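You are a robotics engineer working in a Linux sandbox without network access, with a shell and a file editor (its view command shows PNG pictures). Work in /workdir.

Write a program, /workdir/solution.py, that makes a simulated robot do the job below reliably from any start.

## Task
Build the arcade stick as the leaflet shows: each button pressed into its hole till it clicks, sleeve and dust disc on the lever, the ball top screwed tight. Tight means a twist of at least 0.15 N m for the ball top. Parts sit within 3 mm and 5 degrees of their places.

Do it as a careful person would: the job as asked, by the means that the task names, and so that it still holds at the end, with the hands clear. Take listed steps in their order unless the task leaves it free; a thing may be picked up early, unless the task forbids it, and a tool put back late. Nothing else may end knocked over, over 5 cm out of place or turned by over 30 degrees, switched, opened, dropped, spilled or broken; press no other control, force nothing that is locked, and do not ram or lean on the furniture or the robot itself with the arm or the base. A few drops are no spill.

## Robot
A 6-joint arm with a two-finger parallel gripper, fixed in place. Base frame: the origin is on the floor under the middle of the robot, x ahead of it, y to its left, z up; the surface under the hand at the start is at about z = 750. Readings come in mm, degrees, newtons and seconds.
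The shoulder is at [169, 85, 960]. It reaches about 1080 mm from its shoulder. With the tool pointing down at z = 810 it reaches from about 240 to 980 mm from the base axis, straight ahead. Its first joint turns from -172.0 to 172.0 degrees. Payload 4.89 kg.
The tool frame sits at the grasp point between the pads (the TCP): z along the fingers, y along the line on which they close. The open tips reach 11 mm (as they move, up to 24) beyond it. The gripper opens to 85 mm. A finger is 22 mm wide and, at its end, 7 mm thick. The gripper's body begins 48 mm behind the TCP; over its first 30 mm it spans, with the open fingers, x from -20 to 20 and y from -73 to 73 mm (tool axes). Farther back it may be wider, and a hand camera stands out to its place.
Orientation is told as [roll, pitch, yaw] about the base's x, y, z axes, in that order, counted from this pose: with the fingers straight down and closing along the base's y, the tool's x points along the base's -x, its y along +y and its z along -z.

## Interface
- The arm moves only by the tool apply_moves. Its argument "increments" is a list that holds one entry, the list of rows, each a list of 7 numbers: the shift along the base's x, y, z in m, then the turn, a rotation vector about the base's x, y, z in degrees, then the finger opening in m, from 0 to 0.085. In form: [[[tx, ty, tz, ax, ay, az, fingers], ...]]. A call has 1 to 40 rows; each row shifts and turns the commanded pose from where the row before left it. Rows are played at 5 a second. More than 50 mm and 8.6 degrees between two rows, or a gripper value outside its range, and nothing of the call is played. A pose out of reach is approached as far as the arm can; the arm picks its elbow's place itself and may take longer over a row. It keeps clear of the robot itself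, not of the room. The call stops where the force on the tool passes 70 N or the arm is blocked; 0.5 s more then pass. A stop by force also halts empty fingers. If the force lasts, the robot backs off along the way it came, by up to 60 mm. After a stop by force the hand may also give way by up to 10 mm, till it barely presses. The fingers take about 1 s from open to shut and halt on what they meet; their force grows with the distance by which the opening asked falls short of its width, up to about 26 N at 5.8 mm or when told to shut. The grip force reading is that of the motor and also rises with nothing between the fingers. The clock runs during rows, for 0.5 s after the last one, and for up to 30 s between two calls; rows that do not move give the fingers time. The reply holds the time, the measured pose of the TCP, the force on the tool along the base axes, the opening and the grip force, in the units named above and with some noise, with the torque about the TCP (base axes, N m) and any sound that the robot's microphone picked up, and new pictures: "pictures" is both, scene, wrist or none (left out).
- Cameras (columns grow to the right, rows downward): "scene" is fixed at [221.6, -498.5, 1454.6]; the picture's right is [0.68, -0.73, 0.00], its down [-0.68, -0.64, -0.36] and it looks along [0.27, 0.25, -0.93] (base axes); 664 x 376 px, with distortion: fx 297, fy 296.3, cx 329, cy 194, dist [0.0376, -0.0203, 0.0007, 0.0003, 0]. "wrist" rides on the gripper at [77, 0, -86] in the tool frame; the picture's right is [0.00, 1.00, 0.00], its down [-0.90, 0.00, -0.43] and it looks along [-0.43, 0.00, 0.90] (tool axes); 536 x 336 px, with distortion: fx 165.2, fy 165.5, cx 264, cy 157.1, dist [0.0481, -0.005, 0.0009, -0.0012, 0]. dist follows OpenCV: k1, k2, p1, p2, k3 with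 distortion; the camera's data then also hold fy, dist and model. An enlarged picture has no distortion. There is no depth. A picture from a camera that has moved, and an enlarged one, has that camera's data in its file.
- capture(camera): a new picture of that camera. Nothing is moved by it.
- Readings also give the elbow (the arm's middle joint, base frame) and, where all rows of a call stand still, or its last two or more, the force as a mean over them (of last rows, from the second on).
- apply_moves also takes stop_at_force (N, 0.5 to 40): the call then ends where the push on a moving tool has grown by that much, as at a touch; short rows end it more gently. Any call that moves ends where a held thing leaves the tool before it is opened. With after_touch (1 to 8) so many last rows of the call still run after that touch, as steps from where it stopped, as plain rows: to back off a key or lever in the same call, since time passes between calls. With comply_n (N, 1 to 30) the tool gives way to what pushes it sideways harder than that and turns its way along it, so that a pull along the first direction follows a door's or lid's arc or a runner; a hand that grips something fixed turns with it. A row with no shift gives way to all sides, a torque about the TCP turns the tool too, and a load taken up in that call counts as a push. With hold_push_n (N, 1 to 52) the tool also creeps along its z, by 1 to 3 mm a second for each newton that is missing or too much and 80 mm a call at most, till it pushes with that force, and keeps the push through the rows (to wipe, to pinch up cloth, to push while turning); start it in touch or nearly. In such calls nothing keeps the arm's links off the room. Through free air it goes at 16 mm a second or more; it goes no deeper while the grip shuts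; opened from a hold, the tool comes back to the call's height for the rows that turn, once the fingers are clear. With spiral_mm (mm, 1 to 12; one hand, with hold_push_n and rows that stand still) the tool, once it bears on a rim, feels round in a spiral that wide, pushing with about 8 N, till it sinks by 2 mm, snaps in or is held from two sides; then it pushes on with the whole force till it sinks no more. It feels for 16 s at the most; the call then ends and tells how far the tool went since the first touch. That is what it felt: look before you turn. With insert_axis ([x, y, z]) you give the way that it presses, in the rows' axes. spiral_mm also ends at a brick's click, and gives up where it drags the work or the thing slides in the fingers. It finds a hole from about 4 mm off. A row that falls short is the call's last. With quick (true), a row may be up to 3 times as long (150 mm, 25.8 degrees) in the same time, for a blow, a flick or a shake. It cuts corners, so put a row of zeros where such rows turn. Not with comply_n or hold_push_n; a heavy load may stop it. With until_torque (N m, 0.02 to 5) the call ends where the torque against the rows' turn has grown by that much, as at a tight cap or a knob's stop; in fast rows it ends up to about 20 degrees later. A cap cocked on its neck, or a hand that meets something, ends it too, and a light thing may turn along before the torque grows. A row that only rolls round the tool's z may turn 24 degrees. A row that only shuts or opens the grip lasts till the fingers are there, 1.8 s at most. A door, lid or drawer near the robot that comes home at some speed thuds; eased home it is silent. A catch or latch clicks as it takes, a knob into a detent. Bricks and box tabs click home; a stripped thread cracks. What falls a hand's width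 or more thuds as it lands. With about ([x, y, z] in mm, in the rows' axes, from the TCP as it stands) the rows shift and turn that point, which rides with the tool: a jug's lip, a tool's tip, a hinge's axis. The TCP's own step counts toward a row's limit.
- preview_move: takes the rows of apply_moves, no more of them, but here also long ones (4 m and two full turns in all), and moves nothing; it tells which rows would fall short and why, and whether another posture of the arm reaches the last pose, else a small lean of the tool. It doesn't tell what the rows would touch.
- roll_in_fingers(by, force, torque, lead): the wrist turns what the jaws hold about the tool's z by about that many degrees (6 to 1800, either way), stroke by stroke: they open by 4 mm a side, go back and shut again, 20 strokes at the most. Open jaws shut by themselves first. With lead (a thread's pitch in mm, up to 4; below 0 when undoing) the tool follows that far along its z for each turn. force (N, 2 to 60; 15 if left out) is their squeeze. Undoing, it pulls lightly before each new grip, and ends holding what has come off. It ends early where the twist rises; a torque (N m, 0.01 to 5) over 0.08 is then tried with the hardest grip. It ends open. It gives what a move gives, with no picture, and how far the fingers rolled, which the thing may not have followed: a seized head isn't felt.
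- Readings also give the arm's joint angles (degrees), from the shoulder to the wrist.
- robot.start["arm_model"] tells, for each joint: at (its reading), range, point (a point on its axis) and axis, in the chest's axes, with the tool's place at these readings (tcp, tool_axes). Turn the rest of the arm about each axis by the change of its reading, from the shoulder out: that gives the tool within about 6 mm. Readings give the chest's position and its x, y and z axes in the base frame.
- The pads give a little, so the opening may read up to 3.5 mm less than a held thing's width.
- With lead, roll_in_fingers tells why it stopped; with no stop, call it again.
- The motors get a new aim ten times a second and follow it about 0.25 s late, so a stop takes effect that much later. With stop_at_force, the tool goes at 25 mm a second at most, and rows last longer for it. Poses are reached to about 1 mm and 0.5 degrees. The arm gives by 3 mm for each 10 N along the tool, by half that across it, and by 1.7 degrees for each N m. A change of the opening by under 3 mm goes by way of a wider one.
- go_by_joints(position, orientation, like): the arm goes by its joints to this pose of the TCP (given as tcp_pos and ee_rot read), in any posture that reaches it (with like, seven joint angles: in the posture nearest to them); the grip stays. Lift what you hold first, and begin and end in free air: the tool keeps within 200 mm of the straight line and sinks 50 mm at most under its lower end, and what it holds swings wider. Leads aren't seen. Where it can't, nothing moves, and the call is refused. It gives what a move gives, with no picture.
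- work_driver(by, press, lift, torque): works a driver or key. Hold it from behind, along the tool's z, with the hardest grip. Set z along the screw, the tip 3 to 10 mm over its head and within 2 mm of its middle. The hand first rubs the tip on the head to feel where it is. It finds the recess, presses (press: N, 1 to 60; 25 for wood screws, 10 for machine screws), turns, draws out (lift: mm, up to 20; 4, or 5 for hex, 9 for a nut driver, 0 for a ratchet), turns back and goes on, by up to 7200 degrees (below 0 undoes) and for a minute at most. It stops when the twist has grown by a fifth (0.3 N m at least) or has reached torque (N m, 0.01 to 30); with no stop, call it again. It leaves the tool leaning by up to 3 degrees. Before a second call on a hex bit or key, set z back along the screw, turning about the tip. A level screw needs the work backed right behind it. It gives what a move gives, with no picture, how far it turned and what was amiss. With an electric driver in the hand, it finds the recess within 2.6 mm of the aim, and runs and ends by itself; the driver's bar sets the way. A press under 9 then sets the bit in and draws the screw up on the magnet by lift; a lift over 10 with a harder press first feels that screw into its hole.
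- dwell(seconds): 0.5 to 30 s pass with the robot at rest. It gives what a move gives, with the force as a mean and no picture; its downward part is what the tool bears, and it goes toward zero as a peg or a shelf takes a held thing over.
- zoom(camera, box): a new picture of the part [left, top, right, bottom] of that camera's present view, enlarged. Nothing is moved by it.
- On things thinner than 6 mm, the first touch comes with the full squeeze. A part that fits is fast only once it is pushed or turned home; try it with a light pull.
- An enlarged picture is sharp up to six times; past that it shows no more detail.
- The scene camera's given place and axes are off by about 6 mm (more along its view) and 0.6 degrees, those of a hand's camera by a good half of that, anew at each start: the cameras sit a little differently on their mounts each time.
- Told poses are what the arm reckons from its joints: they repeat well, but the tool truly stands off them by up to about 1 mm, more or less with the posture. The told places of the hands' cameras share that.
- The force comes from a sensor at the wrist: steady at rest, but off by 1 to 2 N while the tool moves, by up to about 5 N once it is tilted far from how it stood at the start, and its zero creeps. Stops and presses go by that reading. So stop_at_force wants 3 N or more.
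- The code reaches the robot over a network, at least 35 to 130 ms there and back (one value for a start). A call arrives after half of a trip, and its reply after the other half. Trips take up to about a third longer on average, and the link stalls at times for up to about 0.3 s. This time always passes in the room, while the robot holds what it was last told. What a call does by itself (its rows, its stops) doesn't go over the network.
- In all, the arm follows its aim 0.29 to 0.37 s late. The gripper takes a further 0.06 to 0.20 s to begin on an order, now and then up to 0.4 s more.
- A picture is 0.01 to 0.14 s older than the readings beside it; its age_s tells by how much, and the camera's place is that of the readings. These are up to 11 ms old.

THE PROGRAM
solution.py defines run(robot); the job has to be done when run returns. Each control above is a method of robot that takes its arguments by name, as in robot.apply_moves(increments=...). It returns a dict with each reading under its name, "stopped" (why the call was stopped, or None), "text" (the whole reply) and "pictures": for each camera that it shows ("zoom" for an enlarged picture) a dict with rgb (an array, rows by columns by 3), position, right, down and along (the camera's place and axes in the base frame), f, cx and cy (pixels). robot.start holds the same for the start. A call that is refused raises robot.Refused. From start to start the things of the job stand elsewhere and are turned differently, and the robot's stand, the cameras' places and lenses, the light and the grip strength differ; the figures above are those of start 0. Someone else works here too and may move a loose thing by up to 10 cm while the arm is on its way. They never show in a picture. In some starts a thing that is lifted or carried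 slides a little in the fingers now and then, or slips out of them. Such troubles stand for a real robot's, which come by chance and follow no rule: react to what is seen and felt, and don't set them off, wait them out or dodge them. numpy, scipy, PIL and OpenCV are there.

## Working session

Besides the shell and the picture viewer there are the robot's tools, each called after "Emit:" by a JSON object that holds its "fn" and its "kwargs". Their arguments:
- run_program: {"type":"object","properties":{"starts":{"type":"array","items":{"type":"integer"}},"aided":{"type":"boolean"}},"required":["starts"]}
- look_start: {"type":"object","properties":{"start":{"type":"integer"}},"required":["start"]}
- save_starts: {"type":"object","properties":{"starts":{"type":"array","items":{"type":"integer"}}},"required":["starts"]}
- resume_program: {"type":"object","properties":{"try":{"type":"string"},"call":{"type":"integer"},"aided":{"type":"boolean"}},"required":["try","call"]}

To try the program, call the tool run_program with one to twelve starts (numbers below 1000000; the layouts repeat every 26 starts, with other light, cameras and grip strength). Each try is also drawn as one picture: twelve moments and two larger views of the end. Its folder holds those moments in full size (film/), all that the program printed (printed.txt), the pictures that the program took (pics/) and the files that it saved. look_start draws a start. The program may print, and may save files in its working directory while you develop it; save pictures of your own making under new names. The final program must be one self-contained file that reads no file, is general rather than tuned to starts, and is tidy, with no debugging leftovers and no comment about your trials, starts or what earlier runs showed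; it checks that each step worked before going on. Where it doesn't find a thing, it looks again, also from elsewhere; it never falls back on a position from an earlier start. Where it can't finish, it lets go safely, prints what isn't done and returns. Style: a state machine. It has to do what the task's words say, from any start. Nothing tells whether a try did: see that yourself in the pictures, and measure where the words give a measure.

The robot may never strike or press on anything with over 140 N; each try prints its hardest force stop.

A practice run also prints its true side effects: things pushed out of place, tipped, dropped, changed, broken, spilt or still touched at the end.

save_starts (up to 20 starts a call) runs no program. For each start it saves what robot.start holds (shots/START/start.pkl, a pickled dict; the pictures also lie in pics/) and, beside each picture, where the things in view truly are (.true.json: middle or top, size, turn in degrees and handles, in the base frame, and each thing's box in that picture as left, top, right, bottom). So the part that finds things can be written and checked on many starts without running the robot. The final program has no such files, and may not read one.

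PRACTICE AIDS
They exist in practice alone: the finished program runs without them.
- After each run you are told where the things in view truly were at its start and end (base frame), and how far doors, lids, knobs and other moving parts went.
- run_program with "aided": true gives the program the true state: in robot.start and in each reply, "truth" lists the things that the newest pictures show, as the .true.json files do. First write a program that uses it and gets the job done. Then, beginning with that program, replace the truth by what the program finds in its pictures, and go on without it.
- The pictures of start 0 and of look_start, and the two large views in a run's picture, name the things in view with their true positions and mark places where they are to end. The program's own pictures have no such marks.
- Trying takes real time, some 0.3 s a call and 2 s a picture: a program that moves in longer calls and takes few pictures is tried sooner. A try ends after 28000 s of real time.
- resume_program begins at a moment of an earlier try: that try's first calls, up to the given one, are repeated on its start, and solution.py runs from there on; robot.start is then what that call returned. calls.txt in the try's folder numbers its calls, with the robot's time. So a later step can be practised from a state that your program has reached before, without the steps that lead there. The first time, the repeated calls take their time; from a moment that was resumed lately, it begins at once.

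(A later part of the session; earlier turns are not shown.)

```bash
cd /workdir && ls -la . src dev runs && cat dev/build.sh && cat src/a_head.py src/b_arm.py
```

```text
.:
total 48
drwxr-xr-x  8 agent agent  4096 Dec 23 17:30 .
drwxr-xr-x 22 root  root   4096 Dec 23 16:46 ..
drwxr-xr-x  2 agent agent  4096 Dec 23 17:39 dev
drwxr-xr-x  2 agent agent  4096 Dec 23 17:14 pics
drwxr-xr-x 18 agent agent  4096 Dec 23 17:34 runs
drwxr-xr-x 28 agent agent  4096 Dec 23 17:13 shots
-rw-r--r--  1 agent agent 15827 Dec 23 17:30 solution.py
drwxr-xr-x  2 agent agent  4096 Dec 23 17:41 src
drwxr-xr-x  3 agent agent  4096 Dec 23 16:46 start0

dev:
total 84
drwxr-xr-x 2 agent agent  4096 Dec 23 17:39 .
drwxr-xr-x 8 agent agent  4096 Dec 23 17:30 ..
-rwxr-xr-x 1 agent agent    51 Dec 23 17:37 build.sh
-rw-r--r-- 1 agent agent  2075 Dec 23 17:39 cals.pkl
-rw-r--r-- 1 agent agent   987 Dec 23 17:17 e1.py
-rw-r--r-- 1 agent agent  1824 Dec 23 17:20 e2.py
-rw-r--r-- 1 agent agent  1821 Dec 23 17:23 e3.py
-rw-r--r-- 1 agent agent  3546 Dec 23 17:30 e4.py
-rw-r--r-- 1 agent agent   586 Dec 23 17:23 ml.py
-rw-r--r-- 1 agent agent  1015 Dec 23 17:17 mont.py
-rw-r--r-- 1 agent agent 25736 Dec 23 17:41 sol.py
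-rw-r--r-- 1 agent agent  1033 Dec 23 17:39 t_cal.py
-rw-r--r-- 1 agent agent   624 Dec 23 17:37 t_case.py
-rw-r--r-- 1 agent agent  1785 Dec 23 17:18 vis0.py
-rw-r--r-- 1 agent agent  3753 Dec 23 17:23 xlib.py

runs:
total 72
drwxr-xr-x 18 agent agent 4096 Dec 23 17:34 .
drwxr-xr-x  8 agent agent 4096 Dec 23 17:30 ..
drwxr-xr-x  3 agent agent 4096 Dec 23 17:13 003_start4
drwxr-xr-x  4 agent agent 4096 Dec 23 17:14 004_start4
drwxr-xr-x  4 agent agent 4096 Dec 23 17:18 005_start4
drwxr-xr-x  4 agent agent 4096 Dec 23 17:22 006_start0
drwxr-xr-x  4 agent agent 4096 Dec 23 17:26 007_start0
drwxr-xr-x  4 agent agent 4096 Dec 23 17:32 008_start13
drwxr-xr-x  4 agent agent 4096 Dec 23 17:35 009_start1
drwxr-xr-x  4 agent agent 4096 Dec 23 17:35 009_start11
drwxr-xr-x  4 agent agent 4096 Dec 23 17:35 009_start14
drwxr-xr-x  4 agent agent 4096 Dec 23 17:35 009_start19
drwxr-xr-x  4 agent agent 4096 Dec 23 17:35 009_start2
drwxr-xr-x  4 agent agent 4096 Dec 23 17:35 009_start20
drwxr-xr-x  4 agent agent 4096 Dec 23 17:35 009_start23
drwxr-xr-x  4 agent agent 4096 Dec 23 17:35 009_start3
drwxr-xr-x  4 agent agent 4096 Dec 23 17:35 009_start5
drwxr-xr-x  4 agent agent 4096 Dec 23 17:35 009_start9

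src:
total 44
drwxr-xr-x 2 agent agent 4096 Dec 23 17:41 .
drwxr-xr-x 8 agent agent 4096 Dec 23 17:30 ..
-rw-r--r-- 1 agent agent 1178 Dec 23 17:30 a_head.py
-rw-r--r-- 1 agent agent 6418 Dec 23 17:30 b_arm.py
-rw-r--r-- 1 agent agent 3580 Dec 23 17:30 c_view.py
-rw-r--r-- 1 agent agent 7695 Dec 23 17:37 d_case.py
-rw-r--r-- 1 agent agent 5760 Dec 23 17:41 e_parts.py
-rw-r--r-- 1 agent agent 1105 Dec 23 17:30 f_plan.py
#!/bin/bash
cd /workdir; cat src/*.py > dev/sol.py
"""Builds the arcade stick: buttons, lever sleeve, dust disc and ball top, in the leaflet's order.

Lengths are in mm, angles in degrees, forces in N; places are in the robot's base frame.
"""
from dataclasses import dataclass, field

import cv2
import numpy as np
from scipy.ndimage import gaussian_filter1d, maximum_filter
from scipy.optimize import least_squares
from scipy.spatial import ConvexHull
from scipy.spatial.transform import Rotation

UP = np.array([0.0, 0.0, 1.0])
TABLE_Z = 750.0

# The case, in its own frame: x along it away from the lever, y towards the white buttons.
CASE_HALF = np.array([120.0, 80.0])
CASE_HEIGHT = 50.0
LEVER = np.array([-76.0, -4.0])
LEVER_HEIGHT = 34.0
LEVER_RING = 27.0
STRIPE_Y = -58.0

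# The leaflet's steps: which part goes where.
STEPS = [
    ("white", (20, 60)), ("white", (56, 60)),
    ("green", (92, 15)), ("yellow", (56, 22)), ("red", (20, 22)), ("blue", (-16, 10)),
    ("blue", (92, -23)), ("green", (56, -16)), ("yellow", (20, -16)), ("red", (-16, -28)),
    ("sleeve", LEVER), ("disc", LEVER), ("ball", LEVER),
]
HOLES = np.array([place for _, place in STEPS[:10]], float)
HOLE_RADII = np.array([12.0] * 2 + [15.0] * 8)


# ---------------------------------------------------------------- geometry

def unit(v):
    return v / np.maximum(np.linalg.norm(v, axis=-1, keepdims=True), 1e-9)


def turn(vector):
    """The rotation matrix of a rotation vector in degrees."""
    return Rotation.from_rotvec(vector, degrees=True).as_matrix()


def heading(angle):
    a = np.radians(angle)
    return np.stack([np.cos(a), np.sin(a), np.zeros_like(a)], -1)


def bearing(v):
    return np.degrees(np.arctan2(v[..., 1], v[..., 0]))


def wrap(angle):
    return (angle + 180.0) % 360.0 - 180.0


def angle_between(a, b):
    return np.degrees(np.arccos(np.clip(np.sum(unit(a) * unit(b), -1), -1, 1)))


def swing(a, b):
    """The shortest rotation vector that takes direction a to direction b."""
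    return unit(np.cross(a, b)) * angle_between(a, b)


def at_height(point, z):
    return np.array([point[0], point[1], z], float)


FINGERS_DOWN = np.diag([-1.0, 1.0, -1.0])


def attitude(yaw, lean=0.0):
    """Tool axes at a yaw, the fingers leaning towards that yaw about their closing line."""
    return turn(UP * yaw) @ turn([0.0, -lean, 0.0]) @ FINGERS_DOWN


def tilt_and_yaw(axes):
    tilt = swing(-UP, axes[:, 2])
    return tilt, bearing(-(turn(-tilt) @ axes)[:, 0])


# ---------------------------------------------------------------- the arm

def tip_length(opening):
    """How far the finger tips reach beyond the TCP."""
    return float(np.interp(opening, [0, 14, 33, 48, 60, 72, 85], [23.8, 24.2, 23, 21.1, 18.7, 15.4, 10.8]))


class Arm:
    """Moves the tool along straight lines and keeps the latest readings."""

    STRETCH = 0.978
    ROLL_LIMIT = 170.0

    def __init__(self, robot):
        self.robot = robot
        self.note(robot.start)
        self.opening = min(self.width, 85.0)
        model = robot.start["arm_model"]
        point = np.array(model["point"]) + robot.start["chest position"]
        side = np.array(model["axis"][1])
        flat = point - np.outer((point - point[0]) @ side, side)
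        self.shoulder = point[0]
        self.offset = (point[5] - point[0]) @ side
        self.span = np.linalg.norm(flat[3] - flat[1]) + np.linalg.norm(flat[4] - flat[3])
        self.wrist_link = np.linalg.norm(point[6, :2] - point[5, :2])
        self.hand_length = point[5, 2] - self.position[2]

    def note(self, reply):
        self.reply = reply
        self.position = np.array(reply["tcp_pos"], float)
        self.axes = Rotation.from_euler("xyz", reply["ee_rot"], degrees=True).as_matrix() @ FINGERS_DOWN
        self.width = reply["grip_width"]
        self.stopped = reply["stopped"]
        return reply

    def heard(self, *sounds):
        lines = [line for line in self.reply["text"].splitlines() if line.startswith("heard")]
        return any(sound in line for sound in sounds for line in lines)

    def posture(self, position, axes):
        """For tool poses: the share of its length that the arm is stretched to, and the last joint's angle."""
        x, z = axes[..., 0], axes[..., 2]
        wrist = position - self.hand_length * z - self.shoulder
        distance = np.maximum(np.linalg.norm(wrist[..., :2], axis=-1), self.offset + 1)
        swivel = bearing(wrist) - np.degrees(np.arcsin(self.offset / distance))
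        link = unit(np.cross(z, heading(swivel + 90)))
        forearm_end = wrist - self.wrist_link * link
        stretch = np.hypot(np.sum(forearm_end * heading(swivel), -1), forearm_end[..., 2]) / self.span
        roll = np.degrees(np.arctan2(np.sum(np.cross(x, link) * z, -1), -np.sum(link * x, -1)))
        return stretch, roll

    def reaches(self, position, axes):
        stretch, roll = self.posture(position, axes)
        return (stretch < self.STRETCH) & (stretch > 0.25) & (np.abs(roll) < self.ROLL_LIMIT)

    def outward(self, point):
        """The yaw at which the last joint stands in the middle of its range."""
        wrist = np.asarray(point)[:2] - self.shoulder[:2]
        return bearing(wrist) - np.degrees(np.arcsin(self.offset / max(np.linalg.norm(wrist), 200.0)))

    def _path(self, position, axes, step):
        (tilt0, yaw0), (tilt1, yaw1) = tilt_and_yaw(self.axes), tilt_and_yaw(axes)
        rolled = self.posture(position, axes)[1] - self.posture(self.position, self.axes)[1]
        expected = wrap(self.outward(position) - self.outward(self.position)) - rolled
        yawed = expected + wrap(yaw1 - yaw0 - expected)
        angle = np.hypot(yawed, np.linalg.norm(tilt1 - tilt0))
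        count = int(np.ceil(max(np.linalg.norm(position - self.position) / step, angle / 7.0, 1)))
        paces = np.ones(count) if count < 4 else np.r_[0.35, 0.7, np.ones(count - 2), 0.7, 0.35]
        shares = np.r_[0, np.cumsum(paces)] / paces.sum()
        return [(self.position + s * (position - self.position),
                 turn(tilt0 + s * (tilt1 - tilt0)) @ attitude(yaw0 + s * yawed)) for s in shares]

    def go(self, position=None, axes=None, opening=None, step=30.0, rest=0, **options):
        """Goes straight to a pose; tells whether it got there without being stopped."""
        position = self.position if position is None else np.asarray(position, float)
        axes = self.axes if axes is None else axes
        if opening is not None:
            self.opening = float(opening)
        path = self._path(position, axes, step)
        rows = [np.r_[(p1 - p0) / 1000, Rotation.from_matrix(a1 @ a0.T).as_rotvec(degrees=True)]
                for (p0, a0), (p1, a1) in zip(path, path[1:])] + [np.zeros(6)] * rest
        rows = [row.tolist() + [self.opening / 1000] for row in rows]
        for first in range(0, len(rows), 40):
            self.note(self.robot.apply_moves(increments=[rows[first:first + 40]], **options))
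            if self.stopped:
                return False
        return True

    def settle(self, position, axes):
        """Closes in on a nearby pose."""
        for _ in range(3):
            if np.linalg.norm(position - self.position) < 0.4 and angle_between(axes[:, 2], self.axes[:, 2]) < 0.4:
                break
            self.go(position, axes, step=10, rest=1)

    def feel(self, position, force=5.0, step=3.0, **options):
        """Goes slowly to a place; tells whether it touched something on the way."""
        return not self.go(position, step=step, stop_at_force=force, **options)

    def grip(self, opening):
        self.go(opening=opening)
        return self.width
```

```bash
cd /workdir && cat src/c_view.py src/d_case.py
```

```text
# ---------------------------------------------------------------- cameras

class View:
    """A picture and its camera. The mount error is a shift and a turn in the camera's own axes."""

    def __init__(self, picture, mount_error=np.zeros(6)):
        self.rgb = picture["rgb"]
        self.size = np.array(self.rgb.shape[1::-1])
        self.focal = np.array([picture["f"], picture.get("fy", picture["f"])])
        self.middle = np.array([picture["cx"], picture["cy"]])
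        self.dist = np.asarray(picture.get("dist", np.zeros(5)), float)
        self.told_place = np.asarray(picture["position"], float)
        self.told_axes = Rotation.from_matrix([picture["right"], picture["down"], picture["along"]]).as_matrix()
        self.correct(mount_error)

    def correct(self, mount_error):
        self.place = self.told_place + mount_error[:3] @ self.told_axes
        self.axes = turn(mount_error[3:]) @ self.told_axes

    def project(self, points):
        local = (points - self.place) @ self.axes.T
        flat = local[..., :2] / np.maximum(local[..., 2:], 1e-3)
        if self.dist.any():
            r2 = np.minimum(np.sum(flat ** 2, -1, keepdims=True), 5.0)
            flat = flat * (1 + self.dist[0] * r2 + self.dist[1] * r2 ** 2)
        return flat * self.focal + self.middle

    def rays(self, pixels):
        flat = seen = (pixels - self.middle) / self.focal
        for _ in range(5):
            r2 = np.sum(flat ** 2, -1, keepdims=True)
            flat = seen / (1 + self.dist[0] * r2 + self.dist[1] * r2 ** 2)
        return unit(np.concatenate([flat, np.ones_like(flat[..., :1])], -1) @ self.axes)

    def on_level(self, pixels, z):
        rays = self.rays(pixels)
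        return self.place + rays * (z - self.place[2]) / np.minimum(rays[..., 2:], -0.05)

    def shows(self, pixels, margin=2):
        return np.all((pixels >= margin) & (pixels <= self.size - 1 - margin), -1)

    def pixel_size(self, point):
        return float((point - self.place) @ self.axes[2] / self.focal[0])


def sample(image, pixels):
    grid = np.clip(pixels, -1e4, 1e4).astype(np.float32)
    return cv2.remap(image, grid[..., 0], grid[..., 1], cv2.INTER_LINEAR, borderMode=cv2.BORDER_REPLICATE)


class Eye:
    """The hand camera."""

    def __init__(self, robot, arm):
        self.robot, self.arm = robot, arm
        self.picture = robot.start["pictures"]["wrist"]
        view = View(self.picture)
        self.place = (view.place - arm.position) @ arm.axes
        self.axes = view.axes @ arm.axes
        self.mount_error = np.zeros(6)

    def stand(self, target, axes, distance, off_axis=8.0):
        """Where the TCP has to be for the camera to see the target from a distance, clear of the fingers."""
        sight = np.array([-np.sin(np.radians(off_axis)), 0.0, np.cos(np.radians(off_axis))])
        return target - axes @ (self.place + distance * sight)

    def look(self, target, height):
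        """An enlarged picture round the target that is at least so many mm high."""
        right, down, along = self.axes @ self.arm.axes.T
        place = self.arm.position + self.arm.axes @ self.place
        whole = View(dict(self.picture, position=place, right=right, down=down, along=along), self.mount_error)
        half = whole.size / 2 * np.clip(height / whole.pixel_size(target) / whole.size[1], 1 / 6, 1)
        middle = np.clip(whole.project(target), half, whole.size - half)
        reply = self.robot.zoom(camera="wrist", box=np.r_[middle - half, middle + half].tolist())
        return View(reply["pictures"]["zoom"], self.mount_error)


# ---------------------------------------------------------------- edges in pictures

@dataclass
class Edges:
    """Where a picture shows the lines that pass through some model points."""
    pixels: np.ndarray
    normals: np.ndarray
    found: np.ndarray

    def misses(self, view, points):
        return np.sum((view.project(points) - self.pixels) * self.normals, -1)[self.found]


def find_edges(view, points, across, along, reach, kind):
    """Searches across model lines for a thin dark "line", a "rise" in brightness, or "any" change of colour."""
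    pixels = view.project(points)
    tangents = unit(view.project(points + 0.1 * along) - pixels)
    normals = tangents[:, ::-1] * [1, -1]
    normals *= np.sign(np.sum((view.project(points + 0.1 * across) - pixels) * normals, -1, keepdims=True) + 1e-9)
    scale = view.pixel_size(points.mean(0))
    steps = np.arange(-int(2 * reach / scale) - 10, int(2 * reach / scale) + 11) / 2
    lines = pixels[:, None] + steps[:, None] * normals[:, None]
    image = view.rgb.astype(np.float32)
    strips = np.mean([sample(image, lines + side * tangents[:, None]) for side in (-2, -1, 0, 1, 2)], 0)
    strips = np.log(strips + 12)
    if kind == "line":
        grey = gaussian_filter1d(strips.mean(2), 1.5, axis=1)
        flank = int(np.clip(round(1.6 / scale), 4, 9))
        depth = np.minimum(np.roll(grey, flank, 1), np.roll(grey, -flank, 1)) - grey
        response = np.where(depth > 0.01, gaussian_filter1d(grey, 1.5, axis=1, order=2), 0) * 12
    elif kind == "rise":
        response = gaussian_filter1d(strips.min(2), 2.5, axis=1, order=1) * 2
    else:
        response = np.linalg.norm(gaussian_filter1d(strips, 2.2, axis=1, order=1), axis=2) * 4
    peaks = (response >= np.roll(response, 1, 1)) & (response >= np.roll(response, -1, 1))
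    peaks &= np.abs(steps) <= reach / scale
    nearness = np.exp(-0.7 * (steps * scale / reach) ** 2)
    best = np.argmax(np.where(peaks, np.minimum(response, 0.6) * nearness, -1), 1).clip(1, len(steps) - 2)
    left, top, right = (response[np.arange(len(best)), best + i] for i in (-1, 0, 1))
    shift = steps[best] + 0.25 * np.clip((right - left) / np.maximum(2 * top - left - right, 1e-6), -1, 1)
    hits = pixels + shift[:, None] * normals
    return Edges(hits, normals, peaks.any(1) & (top > 0.035) & view.shows(hits, 4))


def robust_fit(misses, start, scale):
    return least_squares(misses, start, loss="cauchy", f_scale=scale, max_nfev=30).x


class Plan:
    """A picture laid flat on a level: a map of it from above."""

    def __init__(self, view, z, middle, half, cell):
        self.cell = cell
        xs, ys = (np.arange(m - h, m + h, cell) for m, h in zip(middle[:2], np.broadcast_to(half, 2)))
        self.points = np.stack([*np.meshgrid(xs, ys), np.full((len(ys), len(xs)), z)], -1)
        pixels = view.project(self.points)
        self.seen = view.shows(pixels) & ((self.points - view.place) @ view.axes[2] > 1)
        blur = np.clip(0.45 * cell / max(view.pixel_size(at_height(middle, z)), 0.01), 0.4, 3.0)
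        self.rgb = sample(cv2.GaussianBlur(view.rgb.astype(np.float32), (0, 0), blur), pixels)

    def slopes(self, image, blur):
        smooth = cv2.GaussianBlur(np.log(image + 12), (0, 0), blur)
        seen = self.seen if image.ndim == 2 else self.seen[..., None]
        return [np.gradient(smooth, axis=axis) * seen for axis in (1, 0)]

    def gather(self, fields, offsets, weights):
        """For each place, the mean of the weighted fields at the given offsets from it."""
        cells = np.rint(offsets[:, :2] / self.cell).astype(int)
        half = np.abs(cells).max()
        total = 0
        for image, weight in zip(fields, weights):
            kernel = np.zeros((2 * half + 1, 2 * half + 1), np.float32)
            np.add.at(kernel, (cells[:, 1] + half, cells[:, 0] + half), weight / len(cells))
            total = total + cv2.filter2D(image.astype(np.float32), -1, kernel, borderType=cv2.BORDER_CONSTANT)
        return total


# ---------------------------------------------------------------- the case

def ring(middle, radius, count):
    """Points of a level circle and their outward directions, side by side."""
    outward = heading(np.arange(count) * 360.0 / count)
    return np.hstack([at_height(middle, 0) + radius * outward, outward])


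STRIPE = np.array([[x, STRIPE_Y, 0, 0, 1, 0] for x in np.arange(-112.0, 113, 4)])


def case_marks(empty, fine):
    """The panel's marks as (points and directions, kind of edge); the holes' printed rings are the finest."""
    lever = ring(LEVER, LEVER_RING, 64)
    holes = [ring(HOLES[i], HOLE_RADII[i] + 2.5 * fine, 40) for i in empty]
    if fine:
        return [(np.vstack(holes + [lever]), "line"), (STRIPE, "rise")]
    return [(lever, "line"), (np.vstack(holes + [STRIPE]), "rise")]


def on_case(pose, marks):
    """Takes marks to the base frame. A case's pose is x, y, the panel's z, and yaw."""
    axes = turn(UP * pose[3])
    return pose[:3] + marks[:, :3] @ axes.T, marks[:, 3:] @ axes.T


def case_point(pose, place, height=0.0):
    return pose[:3] + turn(UP * pose[3]) @ at_height(place, height)


def search_case(view, z, middle, half):
    """The pose at which the pattern of holes fits a picture best, and how well (0 to 1)."""
    plan = Plan(view, z, middle, half, 2.5)
    dx, dy = plan.slopes(plan.rgb.min(2), 1.0)
    strength = np.hypot(dx, dy) + 0.05
    marks = np.vstack([ring(place, radius, 24) for place, radius in zip(HOLES, HOLE_RADII)] + [STRIPE])
    best = (-1.0, None)
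    for yaw in np.arange(0.0, 360.0, 3.0):
        offsets, outward = on_case(np.array([0, 0, 0, yaw]), marks)
        score = plan.gather([dx / strength, dy / strength], offsets, outward.T[:2])
        cell = np.unravel_index(score.argmax(), score.shape)
        if score[cell] > best[0]:
            best = (float(score[cell]), np.r_[plan.points[cell], yaw])
    return best


def case_edges(view, pose, empty, reach):
    sightings = []
    for marks, kind in case_marks(empty, fine=reach < 2):
        points, across = on_case(pose, marks)
        sightings.append((marks, find_edges(view, points, across, np.cross(UP, across), reach, kind)))
    return sightings


def case_misses(view, pose, sightings):
    return np.concatenate([edges.misses(view, on_case(pose, marks)[0]) for marks, edges in sightings])


def fit_case(view, pose, empty, height_play=0.3):
    """Refines the case's pose in a picture. Returns the pose, the marks seen and the share of them that agree."""
    scale, z = view.pixel_size(pose[:3]), pose[2]
    for reach in (6.0, 3.0, 1.3, 0.9):
        sightings = case_edges(view, pose, empty, reach)
        pose = robust_fit(lambda p: np.r_[case_misses(view, p, sightings) * scale, (p[2] - z) / height_play * 0.1],
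                          pose, reach / 6)
    shown = sum(view.shows(view.project(on_case(pose, marks)[0]), 4).sum() for marks, _ in sightings)
    agreeing = np.sum(np.abs(case_misses(view, pose, sightings)) * scale < 0.3)
    return pose, sightings, agreeing / max(shown, 80)


def calibrate(shots, pose):
    """The hand camera's mount error and the case's pose that explain all (view, marks seen), and the worst misfit."""
    def misses(values):
        for view, sightings in shots:
            view.correct(values[:6])
            yield case_misses(view, values[6:], sightings) * view.pixel_size(values[6:9])

    spread = np.array([4, 4, 4, 0.5, 0.5, 0.5])
    values = least_squares(lambda v: np.concatenate([*misses(v), v[:6] / spread]), np.r_[np.zeros(6), pose],
                           loss="soft_l1", f_scale=0.5).x
    return values[:6], values[6:], max(np.median(np.abs(miss)) for miss in misses(values))
```

```bash
cd /workdir && cat src/e_parts.py src/f_plan.py dev/e4.py; cat /tmp/a.py; cat dev/mont.py dev/ml.py
```

```text
# ---------------------------------------------------------------- the loose parts

@dataclass(frozen=True)
class Shape:
    """A part as a stack of drums (radius, bottom, top) along its axis, counted from where it is gripped."""
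    drums: tuple
    foot: float
    radius: float
    bore: float = 0.0


BUTTON = Shape(((14.7, -25.7, -1.7), (16.55, -1.7, 1.4), (12.4, 1.4, 4.4)), foot=25.7, radius=16.55)
SMALL_BUTTON = Shape(((11.7, -22.7, -1.7), (13.5, -1.7, 1.4), (9.4, 1.4, 4.4)), foot=22.7, radius=13.5)
SLEEVE = Shape(((7.0, -12.5, 12.5),), foot=12.5, radius=7.0, bore=4.8)
DISC = Shape(((19.0, -1.0, 1.0),), foot=1.0, radius=19.0, bore=7.4)
BALL = Shape((), foot=16.9, radius=17.5)
SHAPES = dict(white=SMALL_BUTTON, red=BUTTON, yellow=BUTTON, green=BUTTON, blue=BUTTON,
              sleeve=SLEEVE, disc=DISC, ball=BALL)
COLOURS = dict(sleeve="black", disc="black", ball="red")


def square_to(axis):
    first = unit(np.cross(axis, UP if abs(axis[2]) < 0.9 else [1.0, 0.0, 0.0]))
    return first, np.cross(axis, first)


def circle(middle, axis, radius, spacing):
    """Points of a circle and its tangents there."""
    first, second = square_to(axis)
    angles = np.linspace(0, 2 * np.pi, int(2 * np.pi * radius / spacing), endpoint=False)[:, None]
    outward = np.cos(angles) * first + np.sin(angles) * second
    return middle + radius * outward, np.cross(axis, outward)


def outline(shape, middle, axis, camera, spacing=1.5):
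    """The edges of a part that a camera sees, as points and tangents."""
    sight = unit(camera - middle)
    if shape is BALL:
        near = shape.radius / np.linalg.norm(camera - middle)
        return circle(middle + sight * shape.radius * near, sight, shape.radius * np.sqrt(1 - near ** 2), spacing)
    lines = []
    side = unit(np.cross(axis, sight))
    for radius, bottom, top in shape.drums:
        for level in (bottom, top):
            lines.append(circle(middle + level * axis, axis, radius, spacing))
            if shape.bore:
                lines.append(circle(middle + level * axis, axis, shape.bore, spacing))
        levels = np.arange(bottom + 2, top - 1, spacing / max(np.linalg.norm(np.cross(axis, sight)), 0.01))[:, None]
        for sign in (-1, 1):
            lines.append((middle + levels * axis + sign * radius * side, np.tile(axis, (len(levels), 1))))
    points, tangents = (np.vstack(part) for part in zip(*lines))
    onward = points[:, None] - middle + unit(camera - points)[:, None] * np.geomspace(0.4, 36, 22)[:, None]
    levels = onward @ axis
    radii = np.linalg.norm(onward - levels[..., None] * axis, axis=-1)
    hidden = np.zeros(len(points), bool)
    for radius, bottom, top in shape.drums:
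        inside = (radii < radius - 0.05) & (radii > shape.bore + 0.05) & (levels > bottom - 0.01) & (levels < top + 0.01)
        hidden |= inside.any(1)
    return points[~hidden], tangents[~hidden]


def edge_field(view, blur):
    """The direction of the edges at each pixel as a doubled angle; faint where they are lost in the grain."""
    smooth = cv2.GaussianBlur(np.log(view.rgb.astype(np.float32) + 12), (0, 0), blur)
    dy, dx = np.gradient(smooth, axis=(0, 1))
    xx, yy, xy = (dx * dx).sum(2), (dy * dy).sum(2), (dx * dy).sum(2)
    power = xx + yy + 4 * np.median(xx + yy) + 1e-6
    return (xx - yy) / power, 2 * xy / power


def match_outline(view, fields, shape, middle, axis, reach):
    """Slides a part's outline over the picture; returns how well it fits at best (0 to 1), and the pixel of its middle."""
    points, tangents = outline(shape, middle, axis, view.place)
    centre = view.project(middle)
    pixels = view.project(points)
    angles = 2 * np.radians(bearing(view.project(points + 0.1 * tangents) - pixels) + 90)
    offsets = np.rint(pixels - centre).astype(int)
    half, span = np.abs(offsets).max(), int(reach / view.pixel_size(middle)) + 1
    corner = np.rint(centre).astype(int) - span - half
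    size = 2 * (span + half) + 1
    score = 0
    for image, weights in zip(fields, (np.cos(angles), np.sin(angles))):
        kernel = np.zeros((2 * half + 1, 2 * half + 1), np.float32)
        np.add.at(kernel, (offsets[:, 1] + half, offsets[:, 0] + half), weights / len(weights))
        patch = cv2.warpAffine(image, np.c_[np.eye(2), -corner].astype(float), (size, size), flags=cv2.INTER_NEAREST)
        score = score + cv2.matchTemplate(patch, kernel, cv2.TM_CCORR)
    _, best, _, place = cv2.minMaxLoc(score)
    return best, corner + half + np.array(place, float)


def fit_outline(view, shape, middle, axis, shifts, turns=(), reaches=(2.0, 1.0, 0.6)):
    """Refines a part's pose. Shifts (mm) and turns (degrees) are the ways it may be off, each as long as is likely.

    Returns its middle, its axis and the share of its outline that the picture confirms.
    """
    shifts, turns = np.reshape(shifts, (-1, 3)), np.reshape(turns, (-1, 3))
    scale = view.pixel_size(middle)
    values = np.zeros(len(shifts) + len(turns))

    def posed(values):
        return middle + values[:len(shifts)] @ shifts, turn(values[len(shifts):] @ turns)

    for reach in reaches:
        place, rotation = posed(values)
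        points, tangents = outline(shape, place, rotation @ axis, view.place, 1.0)
        edges = find_edges(view, points, points - place, tangents, max(reach, 1.5 * scale), "any")
        local = (points - place) @ rotation

        def misses(values):
            place, rotation = posed(values)
            return edges.misses(view, place + local @ rotation.T) * scale

        values = robust_fit(lambda v: np.r_[misses(v), 0.3 * v], values, max(reach / 3, 0.5 * scale))
    place, rotation = posed(values)
    return place, rotation @ axis, np.sum(np.abs(misses(values)) < max(0.3, 0.8 * scale)) / len(points)


# ---------------------------------------------------------------- keeping the hand clear

def box_points(xs, ys, zs):
    return np.stack(np.meshgrid(xs, ys, zs), -1).reshape(-1, 3)


def hand_outline(opening):
    """Points on the outside of the fingers, the gripper, its camera and the wrist, in tool axes."""
    half, tip = opening / 2, tip_length(opening)
    finger = np.vstack([
        box_points([-11, -4, 4, 11], [half, half + 7.5], [tip, tip - 6]),
        box_points([-11, 0, 11], [half, half + 13], [tip - 14, tip - 26, tip - 38]),
        box_points([-14, 0, 14], [half + 18, half + 31], [tip - 42]),
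        box_points([-18, 18], [half + 30, max(half + 30, 66)], [-55, -75, -95])])
    round_parts = [heading(np.arange(0, 360, 30.0)) * radius + UP * z
                   for radius, z in ((38, -80), (38, -130), (42, -190), (45, -280))]
    return np.vstack([finger, finger * [1, -1, 1], box_points([-20, 20], [-20, 0, 20], [-48]),
                      box_points([-56], [-20, 20], [-78, -128]),
                      box_points([65, 82, 99], [-17, 0, 17], [-80, -120])] + round_parts)

import pickle
def tr(robot,cam='scene'):
    return robot.capture(camera=cam)['truth']
def run(robot):
    arm=Arm(robot); eye=Eye(robot,arm); log=[]
    known={}
    T0=robot.start['truth']
    zoom=robot.zoom
    class R:
        def zoom(s,**k):
            r=zoom(**k); s.r=r; return r
    eye.robot=rr=R()
    def look(tag,P,h,**k):
        eye.look(np.array(P,float),h)
        log.append(dict(tag=tag,pic=rr.r['pictures']['zoom'],p=arm.position.copy(),R=arm.axes.copy(),g=arm.width,truth=rr.r['truth'],aim=np.array(P,float),**k))
        return rr.r['truth']
    def case(T):
        c=[t for t in T if t['name']=='arcade stick case']
        if c: known['c']=at_height(np.array(c[0]['centre'])+turn(UP*c[0]['yaw'])@[20,5,0],800)
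        return known['c']
    c=case(T0); o=arm.outward(c)
    def calview(psi,tiltdir,tilt,dist,side=0):
        c=known['c']; o=arm.outward(c)
        A=turn(np.cross(-UP,heading(o+tiltdir))*tilt)@attitude(o+psi)
        arm.go(eye.stand(c,A,dist)+side*A[:,1],A,rest=2)
        case(look('cal',c,190))
    calview(0,0,0,320)
    T=tr(robot); c=case(T)
    for d in(-60,0,60):
        A=attitude(o+d,15); arm.go(at_height(c,1030),A,rest=1)
        for r in(40,290): look('survey',at_height(c+r*heading(o+d),770),290)
    for a in((60,0,0,200),(150,0,25,210),(90,0,0,210,70),(90,0,0,210,-70),(0,0,25,210),(0,0,0,190),(-70,-60,22,210),(-150,0,0,190),(-90,30,25,210)):
        calview(*a)
    T=tr(robot); c=case(T)
    arm.go(at_height(c,900),attitude(o),opening=48)
    parts=[t for t in T if t['name'].endswith(('button','sleeve','disc','top'))]
    P=np.array([t['centre'] for t in parts]+[c,arm.shoulder])[:,:2]; hull=ConvexHull(P).equations
    pts=hand_outline(48)
    def plan(p,leans,extra=0,pref=0):
        best=None
        for lean in leans:
            for psi in range(-180,180,10):
                A=attitude(arm.outward(p)+psi,lean); q=p-15*A[:,2]+UP*45
                if not(arm.reaches(q,A) and arm.reaches(at_height(q,890),A)): continue
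                W=q+pts@A.T
                if W[:,2].min()<790 or W[np.linalg.norm(W[:,:2]-c[:2],axis=1)<170][:,2].min(initial=900)<812: continue
                ex=(W[:,:2]@hull[:,:2].T+hull[:,2]).max()
                cost=(lean/15)**2+(max(ex-40,0)/14)**2+(wrap(psi-pref)/150)**2+3*(lean>18)
                if best is None or cost<best[0]: best=(cost,q,A,psi,lean,ex)
        return best
    for t in parts:
        p=at_height(t['centre'],t['foot_top_z'][1]-5)
        if t['name']=='ball top': p=np.array(t['centre'])
        b=plan(p,(0,8,-8,15,-15,22,-22,28,-28,34,-34,40,-40))
        if b is None: print('none',t); continue
        _,q,A,psi,lean,ex=b
        arm.go(at_height(q,890),A); ok=arm.go(q,A,rest=1)
        if not ok or np.linalg.norm(arm.position-q)>2: print('short',t['name'],q,arm.position,arm.stopped)
        look('near',p,80,name=t['name'],lean=lean)
        arm.go(at_height(q,890),A)
        if t['name']=='ball top':
            for psi,lean in((0,20),(-60,25),(70,15),(-140,0)):
                A=attitude(arm.outward(p)+psi,lean); q=p-15*A[:,2]+UP*60
                if not arm.reaches(q,A): continue
                arm.go(at_height(q,890),A); arm.go(q,A,rest=1); look('ball',p,60); arm.go(at_height(q,890),A)
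    A=attitude(o,40); arm.go(at_height(c,950),A,opening=85)
    d=[t for t in parts if t['name']=='dust disc'][0]
    lf=at_height(np.array(d['centre'])+turn(UP*d['yaw'])@[-60,90,0],810)
    arm.go(at_height(c,950),attitude(bearing(lf-c),45)); look('leaflet',lf,170)
    pickle.dump(log,open('log.pkl','wb'))
import sys,pickle,json,time,glob; sys.path.insert(0,'/workdir/dev')
from sol import *
from mont import mont
np.set_printoptions(precision=2,suppress=True,linewidth=200)
cals=pickle.load(open('/workdir/dev/cals.pkl','rb'))
def kind(n): return {'small':'white','lever':'sleeve','dust':'disc'}.get(n.split()[0],n.split()[0])
res={};prof={}
for d,(e,p) in cals.items():
    for l in pickle.load(open(d,'rb')):
        if l['tag']!='near': continue
        k=kind(l['name']); sh=SHAPES[k]
        t=min([x for x in l['truth'] if x['name']==l['name']],key=lambda x:np.linalg.norm(x['centre']-l['aim']))
        if np.linalg.norm((t['centre']-l['aim'])[:2])>5 or t['tilt']: continue
        v=View(l['pic'],e); z=t['foot_top_z'][0]+sh.foot+p[2]-800
        m=at_height(t['centre'],z)
        sc,px=match_outline(v,edge_field(v,2),sh,m,UP,25); m1=v.on_level(px,z)
        m2,_,share=fit_outline(v,sh,m1,UP,np.diag([5,5,.01]))
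        m3,_,share3=fit_outline(v,sh,m2,UP,np.diag([5,5,5]),reaches=(1,.6))
        T=turn(UP*-float(bearing(m-v.place)))
        res.setdefault(k,[]).append(np.r_[sc,share,(T@(m2-m))[:2],T@(m3-m2)])
        # edge strength as a function of (radius, level) on near and far sides
        if k in('white','red','yellow','blue','green'):
            g=np.log(v.rgb.astype(np.float32)+12); g=cv2.GaussianBlur(g,(0,0),1); dy,dx=np.gradient(g,axis=(0,1)); G=np.sqrt((dx**2+dy**2).sum(2)); G=G/(G+3*np.median(G))
            rs=np.arange(7,19,.1); zs=np.arange(-29,8,.1); a=heading(np.arange(0,360,6.)) 
            Pp=m2+rs[None,:,None,None]*a[None,None]+zs[:,None,None,None]*UP
            S=sample(G,v.project(Pp).reshape(len(zs),-1,2)).reshape(len(zs),len(rs),-1).mean(2)
            prof.setdefault(k=='white',[]).append(S)
for k,r in res.items():
    r=np.array(r); print(k,len(r),'min',r[:,:2].min(0),'mean',r.mean(0),'sd',r[:,2:].std(0),'max',abs(r[:,2:]).max(0))
for w,S in prof.items():
    S=np.mean(S,0); pk=np.argwhere((S==maximum_filter(S,9))); pk=sorted(pk,key=lambda i:-S[tuple(i)])[:7]
    print(w,[(round(float(rs[j]),1),round(float(zs[i]),1),round(float(S[i,j]),2)) for i,j in pk])
import cv2,glob,sys,numpy as np
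def mont(ims,cols,out,scale=1):
    H=max(i.shape[0] for i in ims);W=max(i.shape[1] for i in ims)
    M=np.zeros((H*((len(ims)+cols-1)//cols),W*cols,3),np.uint8)
    for j,im in enumerate(ims): M[j//cols*H:j//cols*H+im.shape[0],j%cols*W:j%cols*W+im.shape[1]]=im
    if scale!=1: M=cv2.resize(M,None,fx=scale,fy=scale,interpolation=cv2.INTER_AREA)
    cv2.imwrite(out,M)
if __name__=='__main__':
    d=sys.argv[1]; sel=sys.argv[2]; cols=int(sys.argv[3]); scale=float(sys.argv[4]) if len(sys.argv)>4 else 1; gam=float(sys.argv[5]) if len(sys.argv)>5 else 1
    d=sorted(glob.glob(f'/workdir/runs/{d}*'))[-1]
    ns=[]
    for s in sel.split(','):
        a=s.split('-'); ns+=list(range(int(a[0]),int(a[-1])+1))
    ims=[]
    for n in ns:
        for f in sorted(glob.glob(f'{d}/pics/{n:03d}_*.png')):
            im=cv2.imread(f); im=(255*(im/255)**gam).astype(np.uint8); cv2.putText(im,str(n),(3,18),0,.6,(0,255,255),2); ims.append(im)
    mont(ims,cols,'/workdir/pics/m.png',scale)
import sys,glob,pickle,cv2,numpy as np
sys.path.insert(0,'/workdir/dev')
from mont import mont
d=sorted(glob.glob(f'/workdir/runs/{sys.argv[1]}*'))[-1]
L=pickle.load(open(d+'/log.pkl','rb'))
cols=int(sys.argv[2]); sc=float(sys.argv[3]); tags=sys.argv[4].split(',') if len(sys.argv)>4 else None
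ims=[]
for i,l in enumerate(L):
    if tags and l['tag'] not in tags and str(i) not in tags: continue
    im=(255*(l['pic']['rgb'][...,::-1]/255)**.7).astype(np.uint8).copy(); cv2.putText(im,f"{i} {l['tag']}",(3,18),0,.6,(0,255,255),2); ims.append(im)
mont(ims,cols,'/workdir/pics/m.png',sc)
```

View /workdir/start0/pics/000_scene.png

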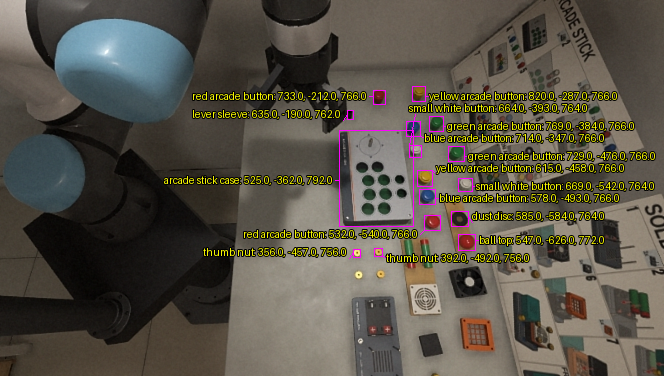

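```bash
cd /workdir && python3 dev/ml.py 009_start14 3 1 survey && python3 -c "
import json
for t in json.load(open('shots/14/pics/000_scene.true.json')) if isinstance(json.load(open('shots/14/pics/000_scene.true.json')),list) else json.load(open('shots/14/pics/000_scene.true.json'))['things']: print(t)
"; ls shots/14 shots/14/pics
```

```text
{'name': 'arcade stick case', 'centre': [588.0, 107.0, 792.0], 'size': [240.0, 160.0, 84.0], 'yaw': -86.0, 'tilt': 0, 'foot_top_z': [750.0, 834.0], 'box': [457, 174, 527, 244]}
{'name': 'lever sleeve', 'centre': [785.0, 221.0, 762.0], 'size': [14.0, 14.0, 25.0], 'yaw': 159.0, 'tilt': 0, 'foot_top_z': [750.0, 775.0], 'box': [550, 200, 559, 209]}
{'name': 'dust disc', 'centre': [823.0, 12.0, 764.0], 'size': [38.0, 38.0, 2.0], 'yaw': -88.0, 'tilt': 0, 'foot_top_z': [763.0, 765.0], 'box': [577, 250, 597, 263]}
{'name': 'blue arcade button', 'centre': [736.0, 57.0, 766.0], 'size': [33.0, 33.0, 31.0], 'yaw': -90.0, 'tilt': 0, 'foot_top_z': [750.0, 782.0], 'box': [535, 226, 554, 240]}
{'name': 'red arcade button', 'centre': [752.0, 293.0, 766.0], 'size': [33.0, 33.0, 31.0], 'yaw': -28.0, 'tilt': 0, 'foot_top_z': [750.0, 781.0], 'box': [532, 183, 546, 195]}
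{'name': 'yellow arcade button', 'centre': [815.0, 175.0, 766.0], 'size': [33.0, 33.0, 31.0], 'yaw': -171.0, 'tilt': 0, 'foot_top_z': [750.0, 781.0], 'box': [561, 209, 578, 223]}
{'name': 'green arcade button', 'centre': [833.0, 370.0, 766.0], 'size': [33.0, 33.0, 31.0], 'yaw': 147.0, 'tilt': 0, 'foot_top_z': [750.0, 781.0], 'box': [556, 178, 570, 189]}
{'name': 'red arcade button', 'centre': [751.0, 1.0, 766.0], 'size': [33.0, 33.0, 31.0], 'yaw': 118.0, 'tilt': 0, 'foot_top_z': [750.0, 781.0], 'box': [545, 241, 565, 256]}
{'name': 'yellow arcade button', 'centre': [710.0, 213.0, 766.0], 'size': [33.0, 33.0, 31.0], 'yaw': 84.0, 'tilt': 0, 'foot_top_z': [750.0, 782.0], 'box': [520, 193, 535, 205]}
{'name': 'green arcade button', 'centre': [650.0, 333.0, 766.0], 'size': [33.0, 33.0, 31.0], 'yaw': 88.0, 'tilt': 0, 'foot_top_z': [750.0, 781.0], 'box': [498, 171, 511, 182]}
{'name': 'blue arcade button', 'centre': [842.0, 241.0, 766.0], 'size': [33.0, 33.0, 31.0], 'yaw': 127.0, 'tilt': 0, 'foot_top_z': [750.0, 781.0], 'box': [567, 199, 584, 212]}
{'name': 'small white button', 'centre': [663.0, 270.0, 764.0], 'size': [27.0, 27.0, 28.0], 'yaw': -79.0, 'tilt': 0, 'foot_top_z': [750.0, 779.0]}
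{'name': 'small white button', 'centre': [742.0, 106.0, 764.0], 'size': [27.0, 27.0, 28.0], 'yaw': -111.0, 'tilt': 0, 'foot_top_z': [750.0, 779.0], 'box': [537, 217, 551, 227]}
{'name': 'ball top', 'centre': [853.0, -98.0, 766.0], 'size': [35.0, 35.0, 33.0], 'yaw': -26.0, 'tilt': 115, 'foot_top_z': [738.0, 795.0], 'box': [605, 288, 628, 305]}
{'name': 'fume fan base', 'centre': [602.0, -250.0, 787.0], 'size': [162.0, 92.0, 73.0], 'yaw': -90.0, 'tilt': 0, 'foot_top_z': [750.0, 823.0], 'box': [465, 271, 528, 358]}
{'name': 'thumb nut', 'centre': [575.0, -121.0, 756.0], 'size': [17.0, 17.0, 12.0], 'yaw': -90.0, 'tilt': 0, 'foot_top_z': [750.0, 762.0], 'box': [474, 257, 483, 264]}
shots/14:
pics
start.pkl

shots/14/pics:
000_scene.json
000_scene.png
000_scene.true.json
000_wrist.json
000_wrist.png
000_wrist.true.json
```

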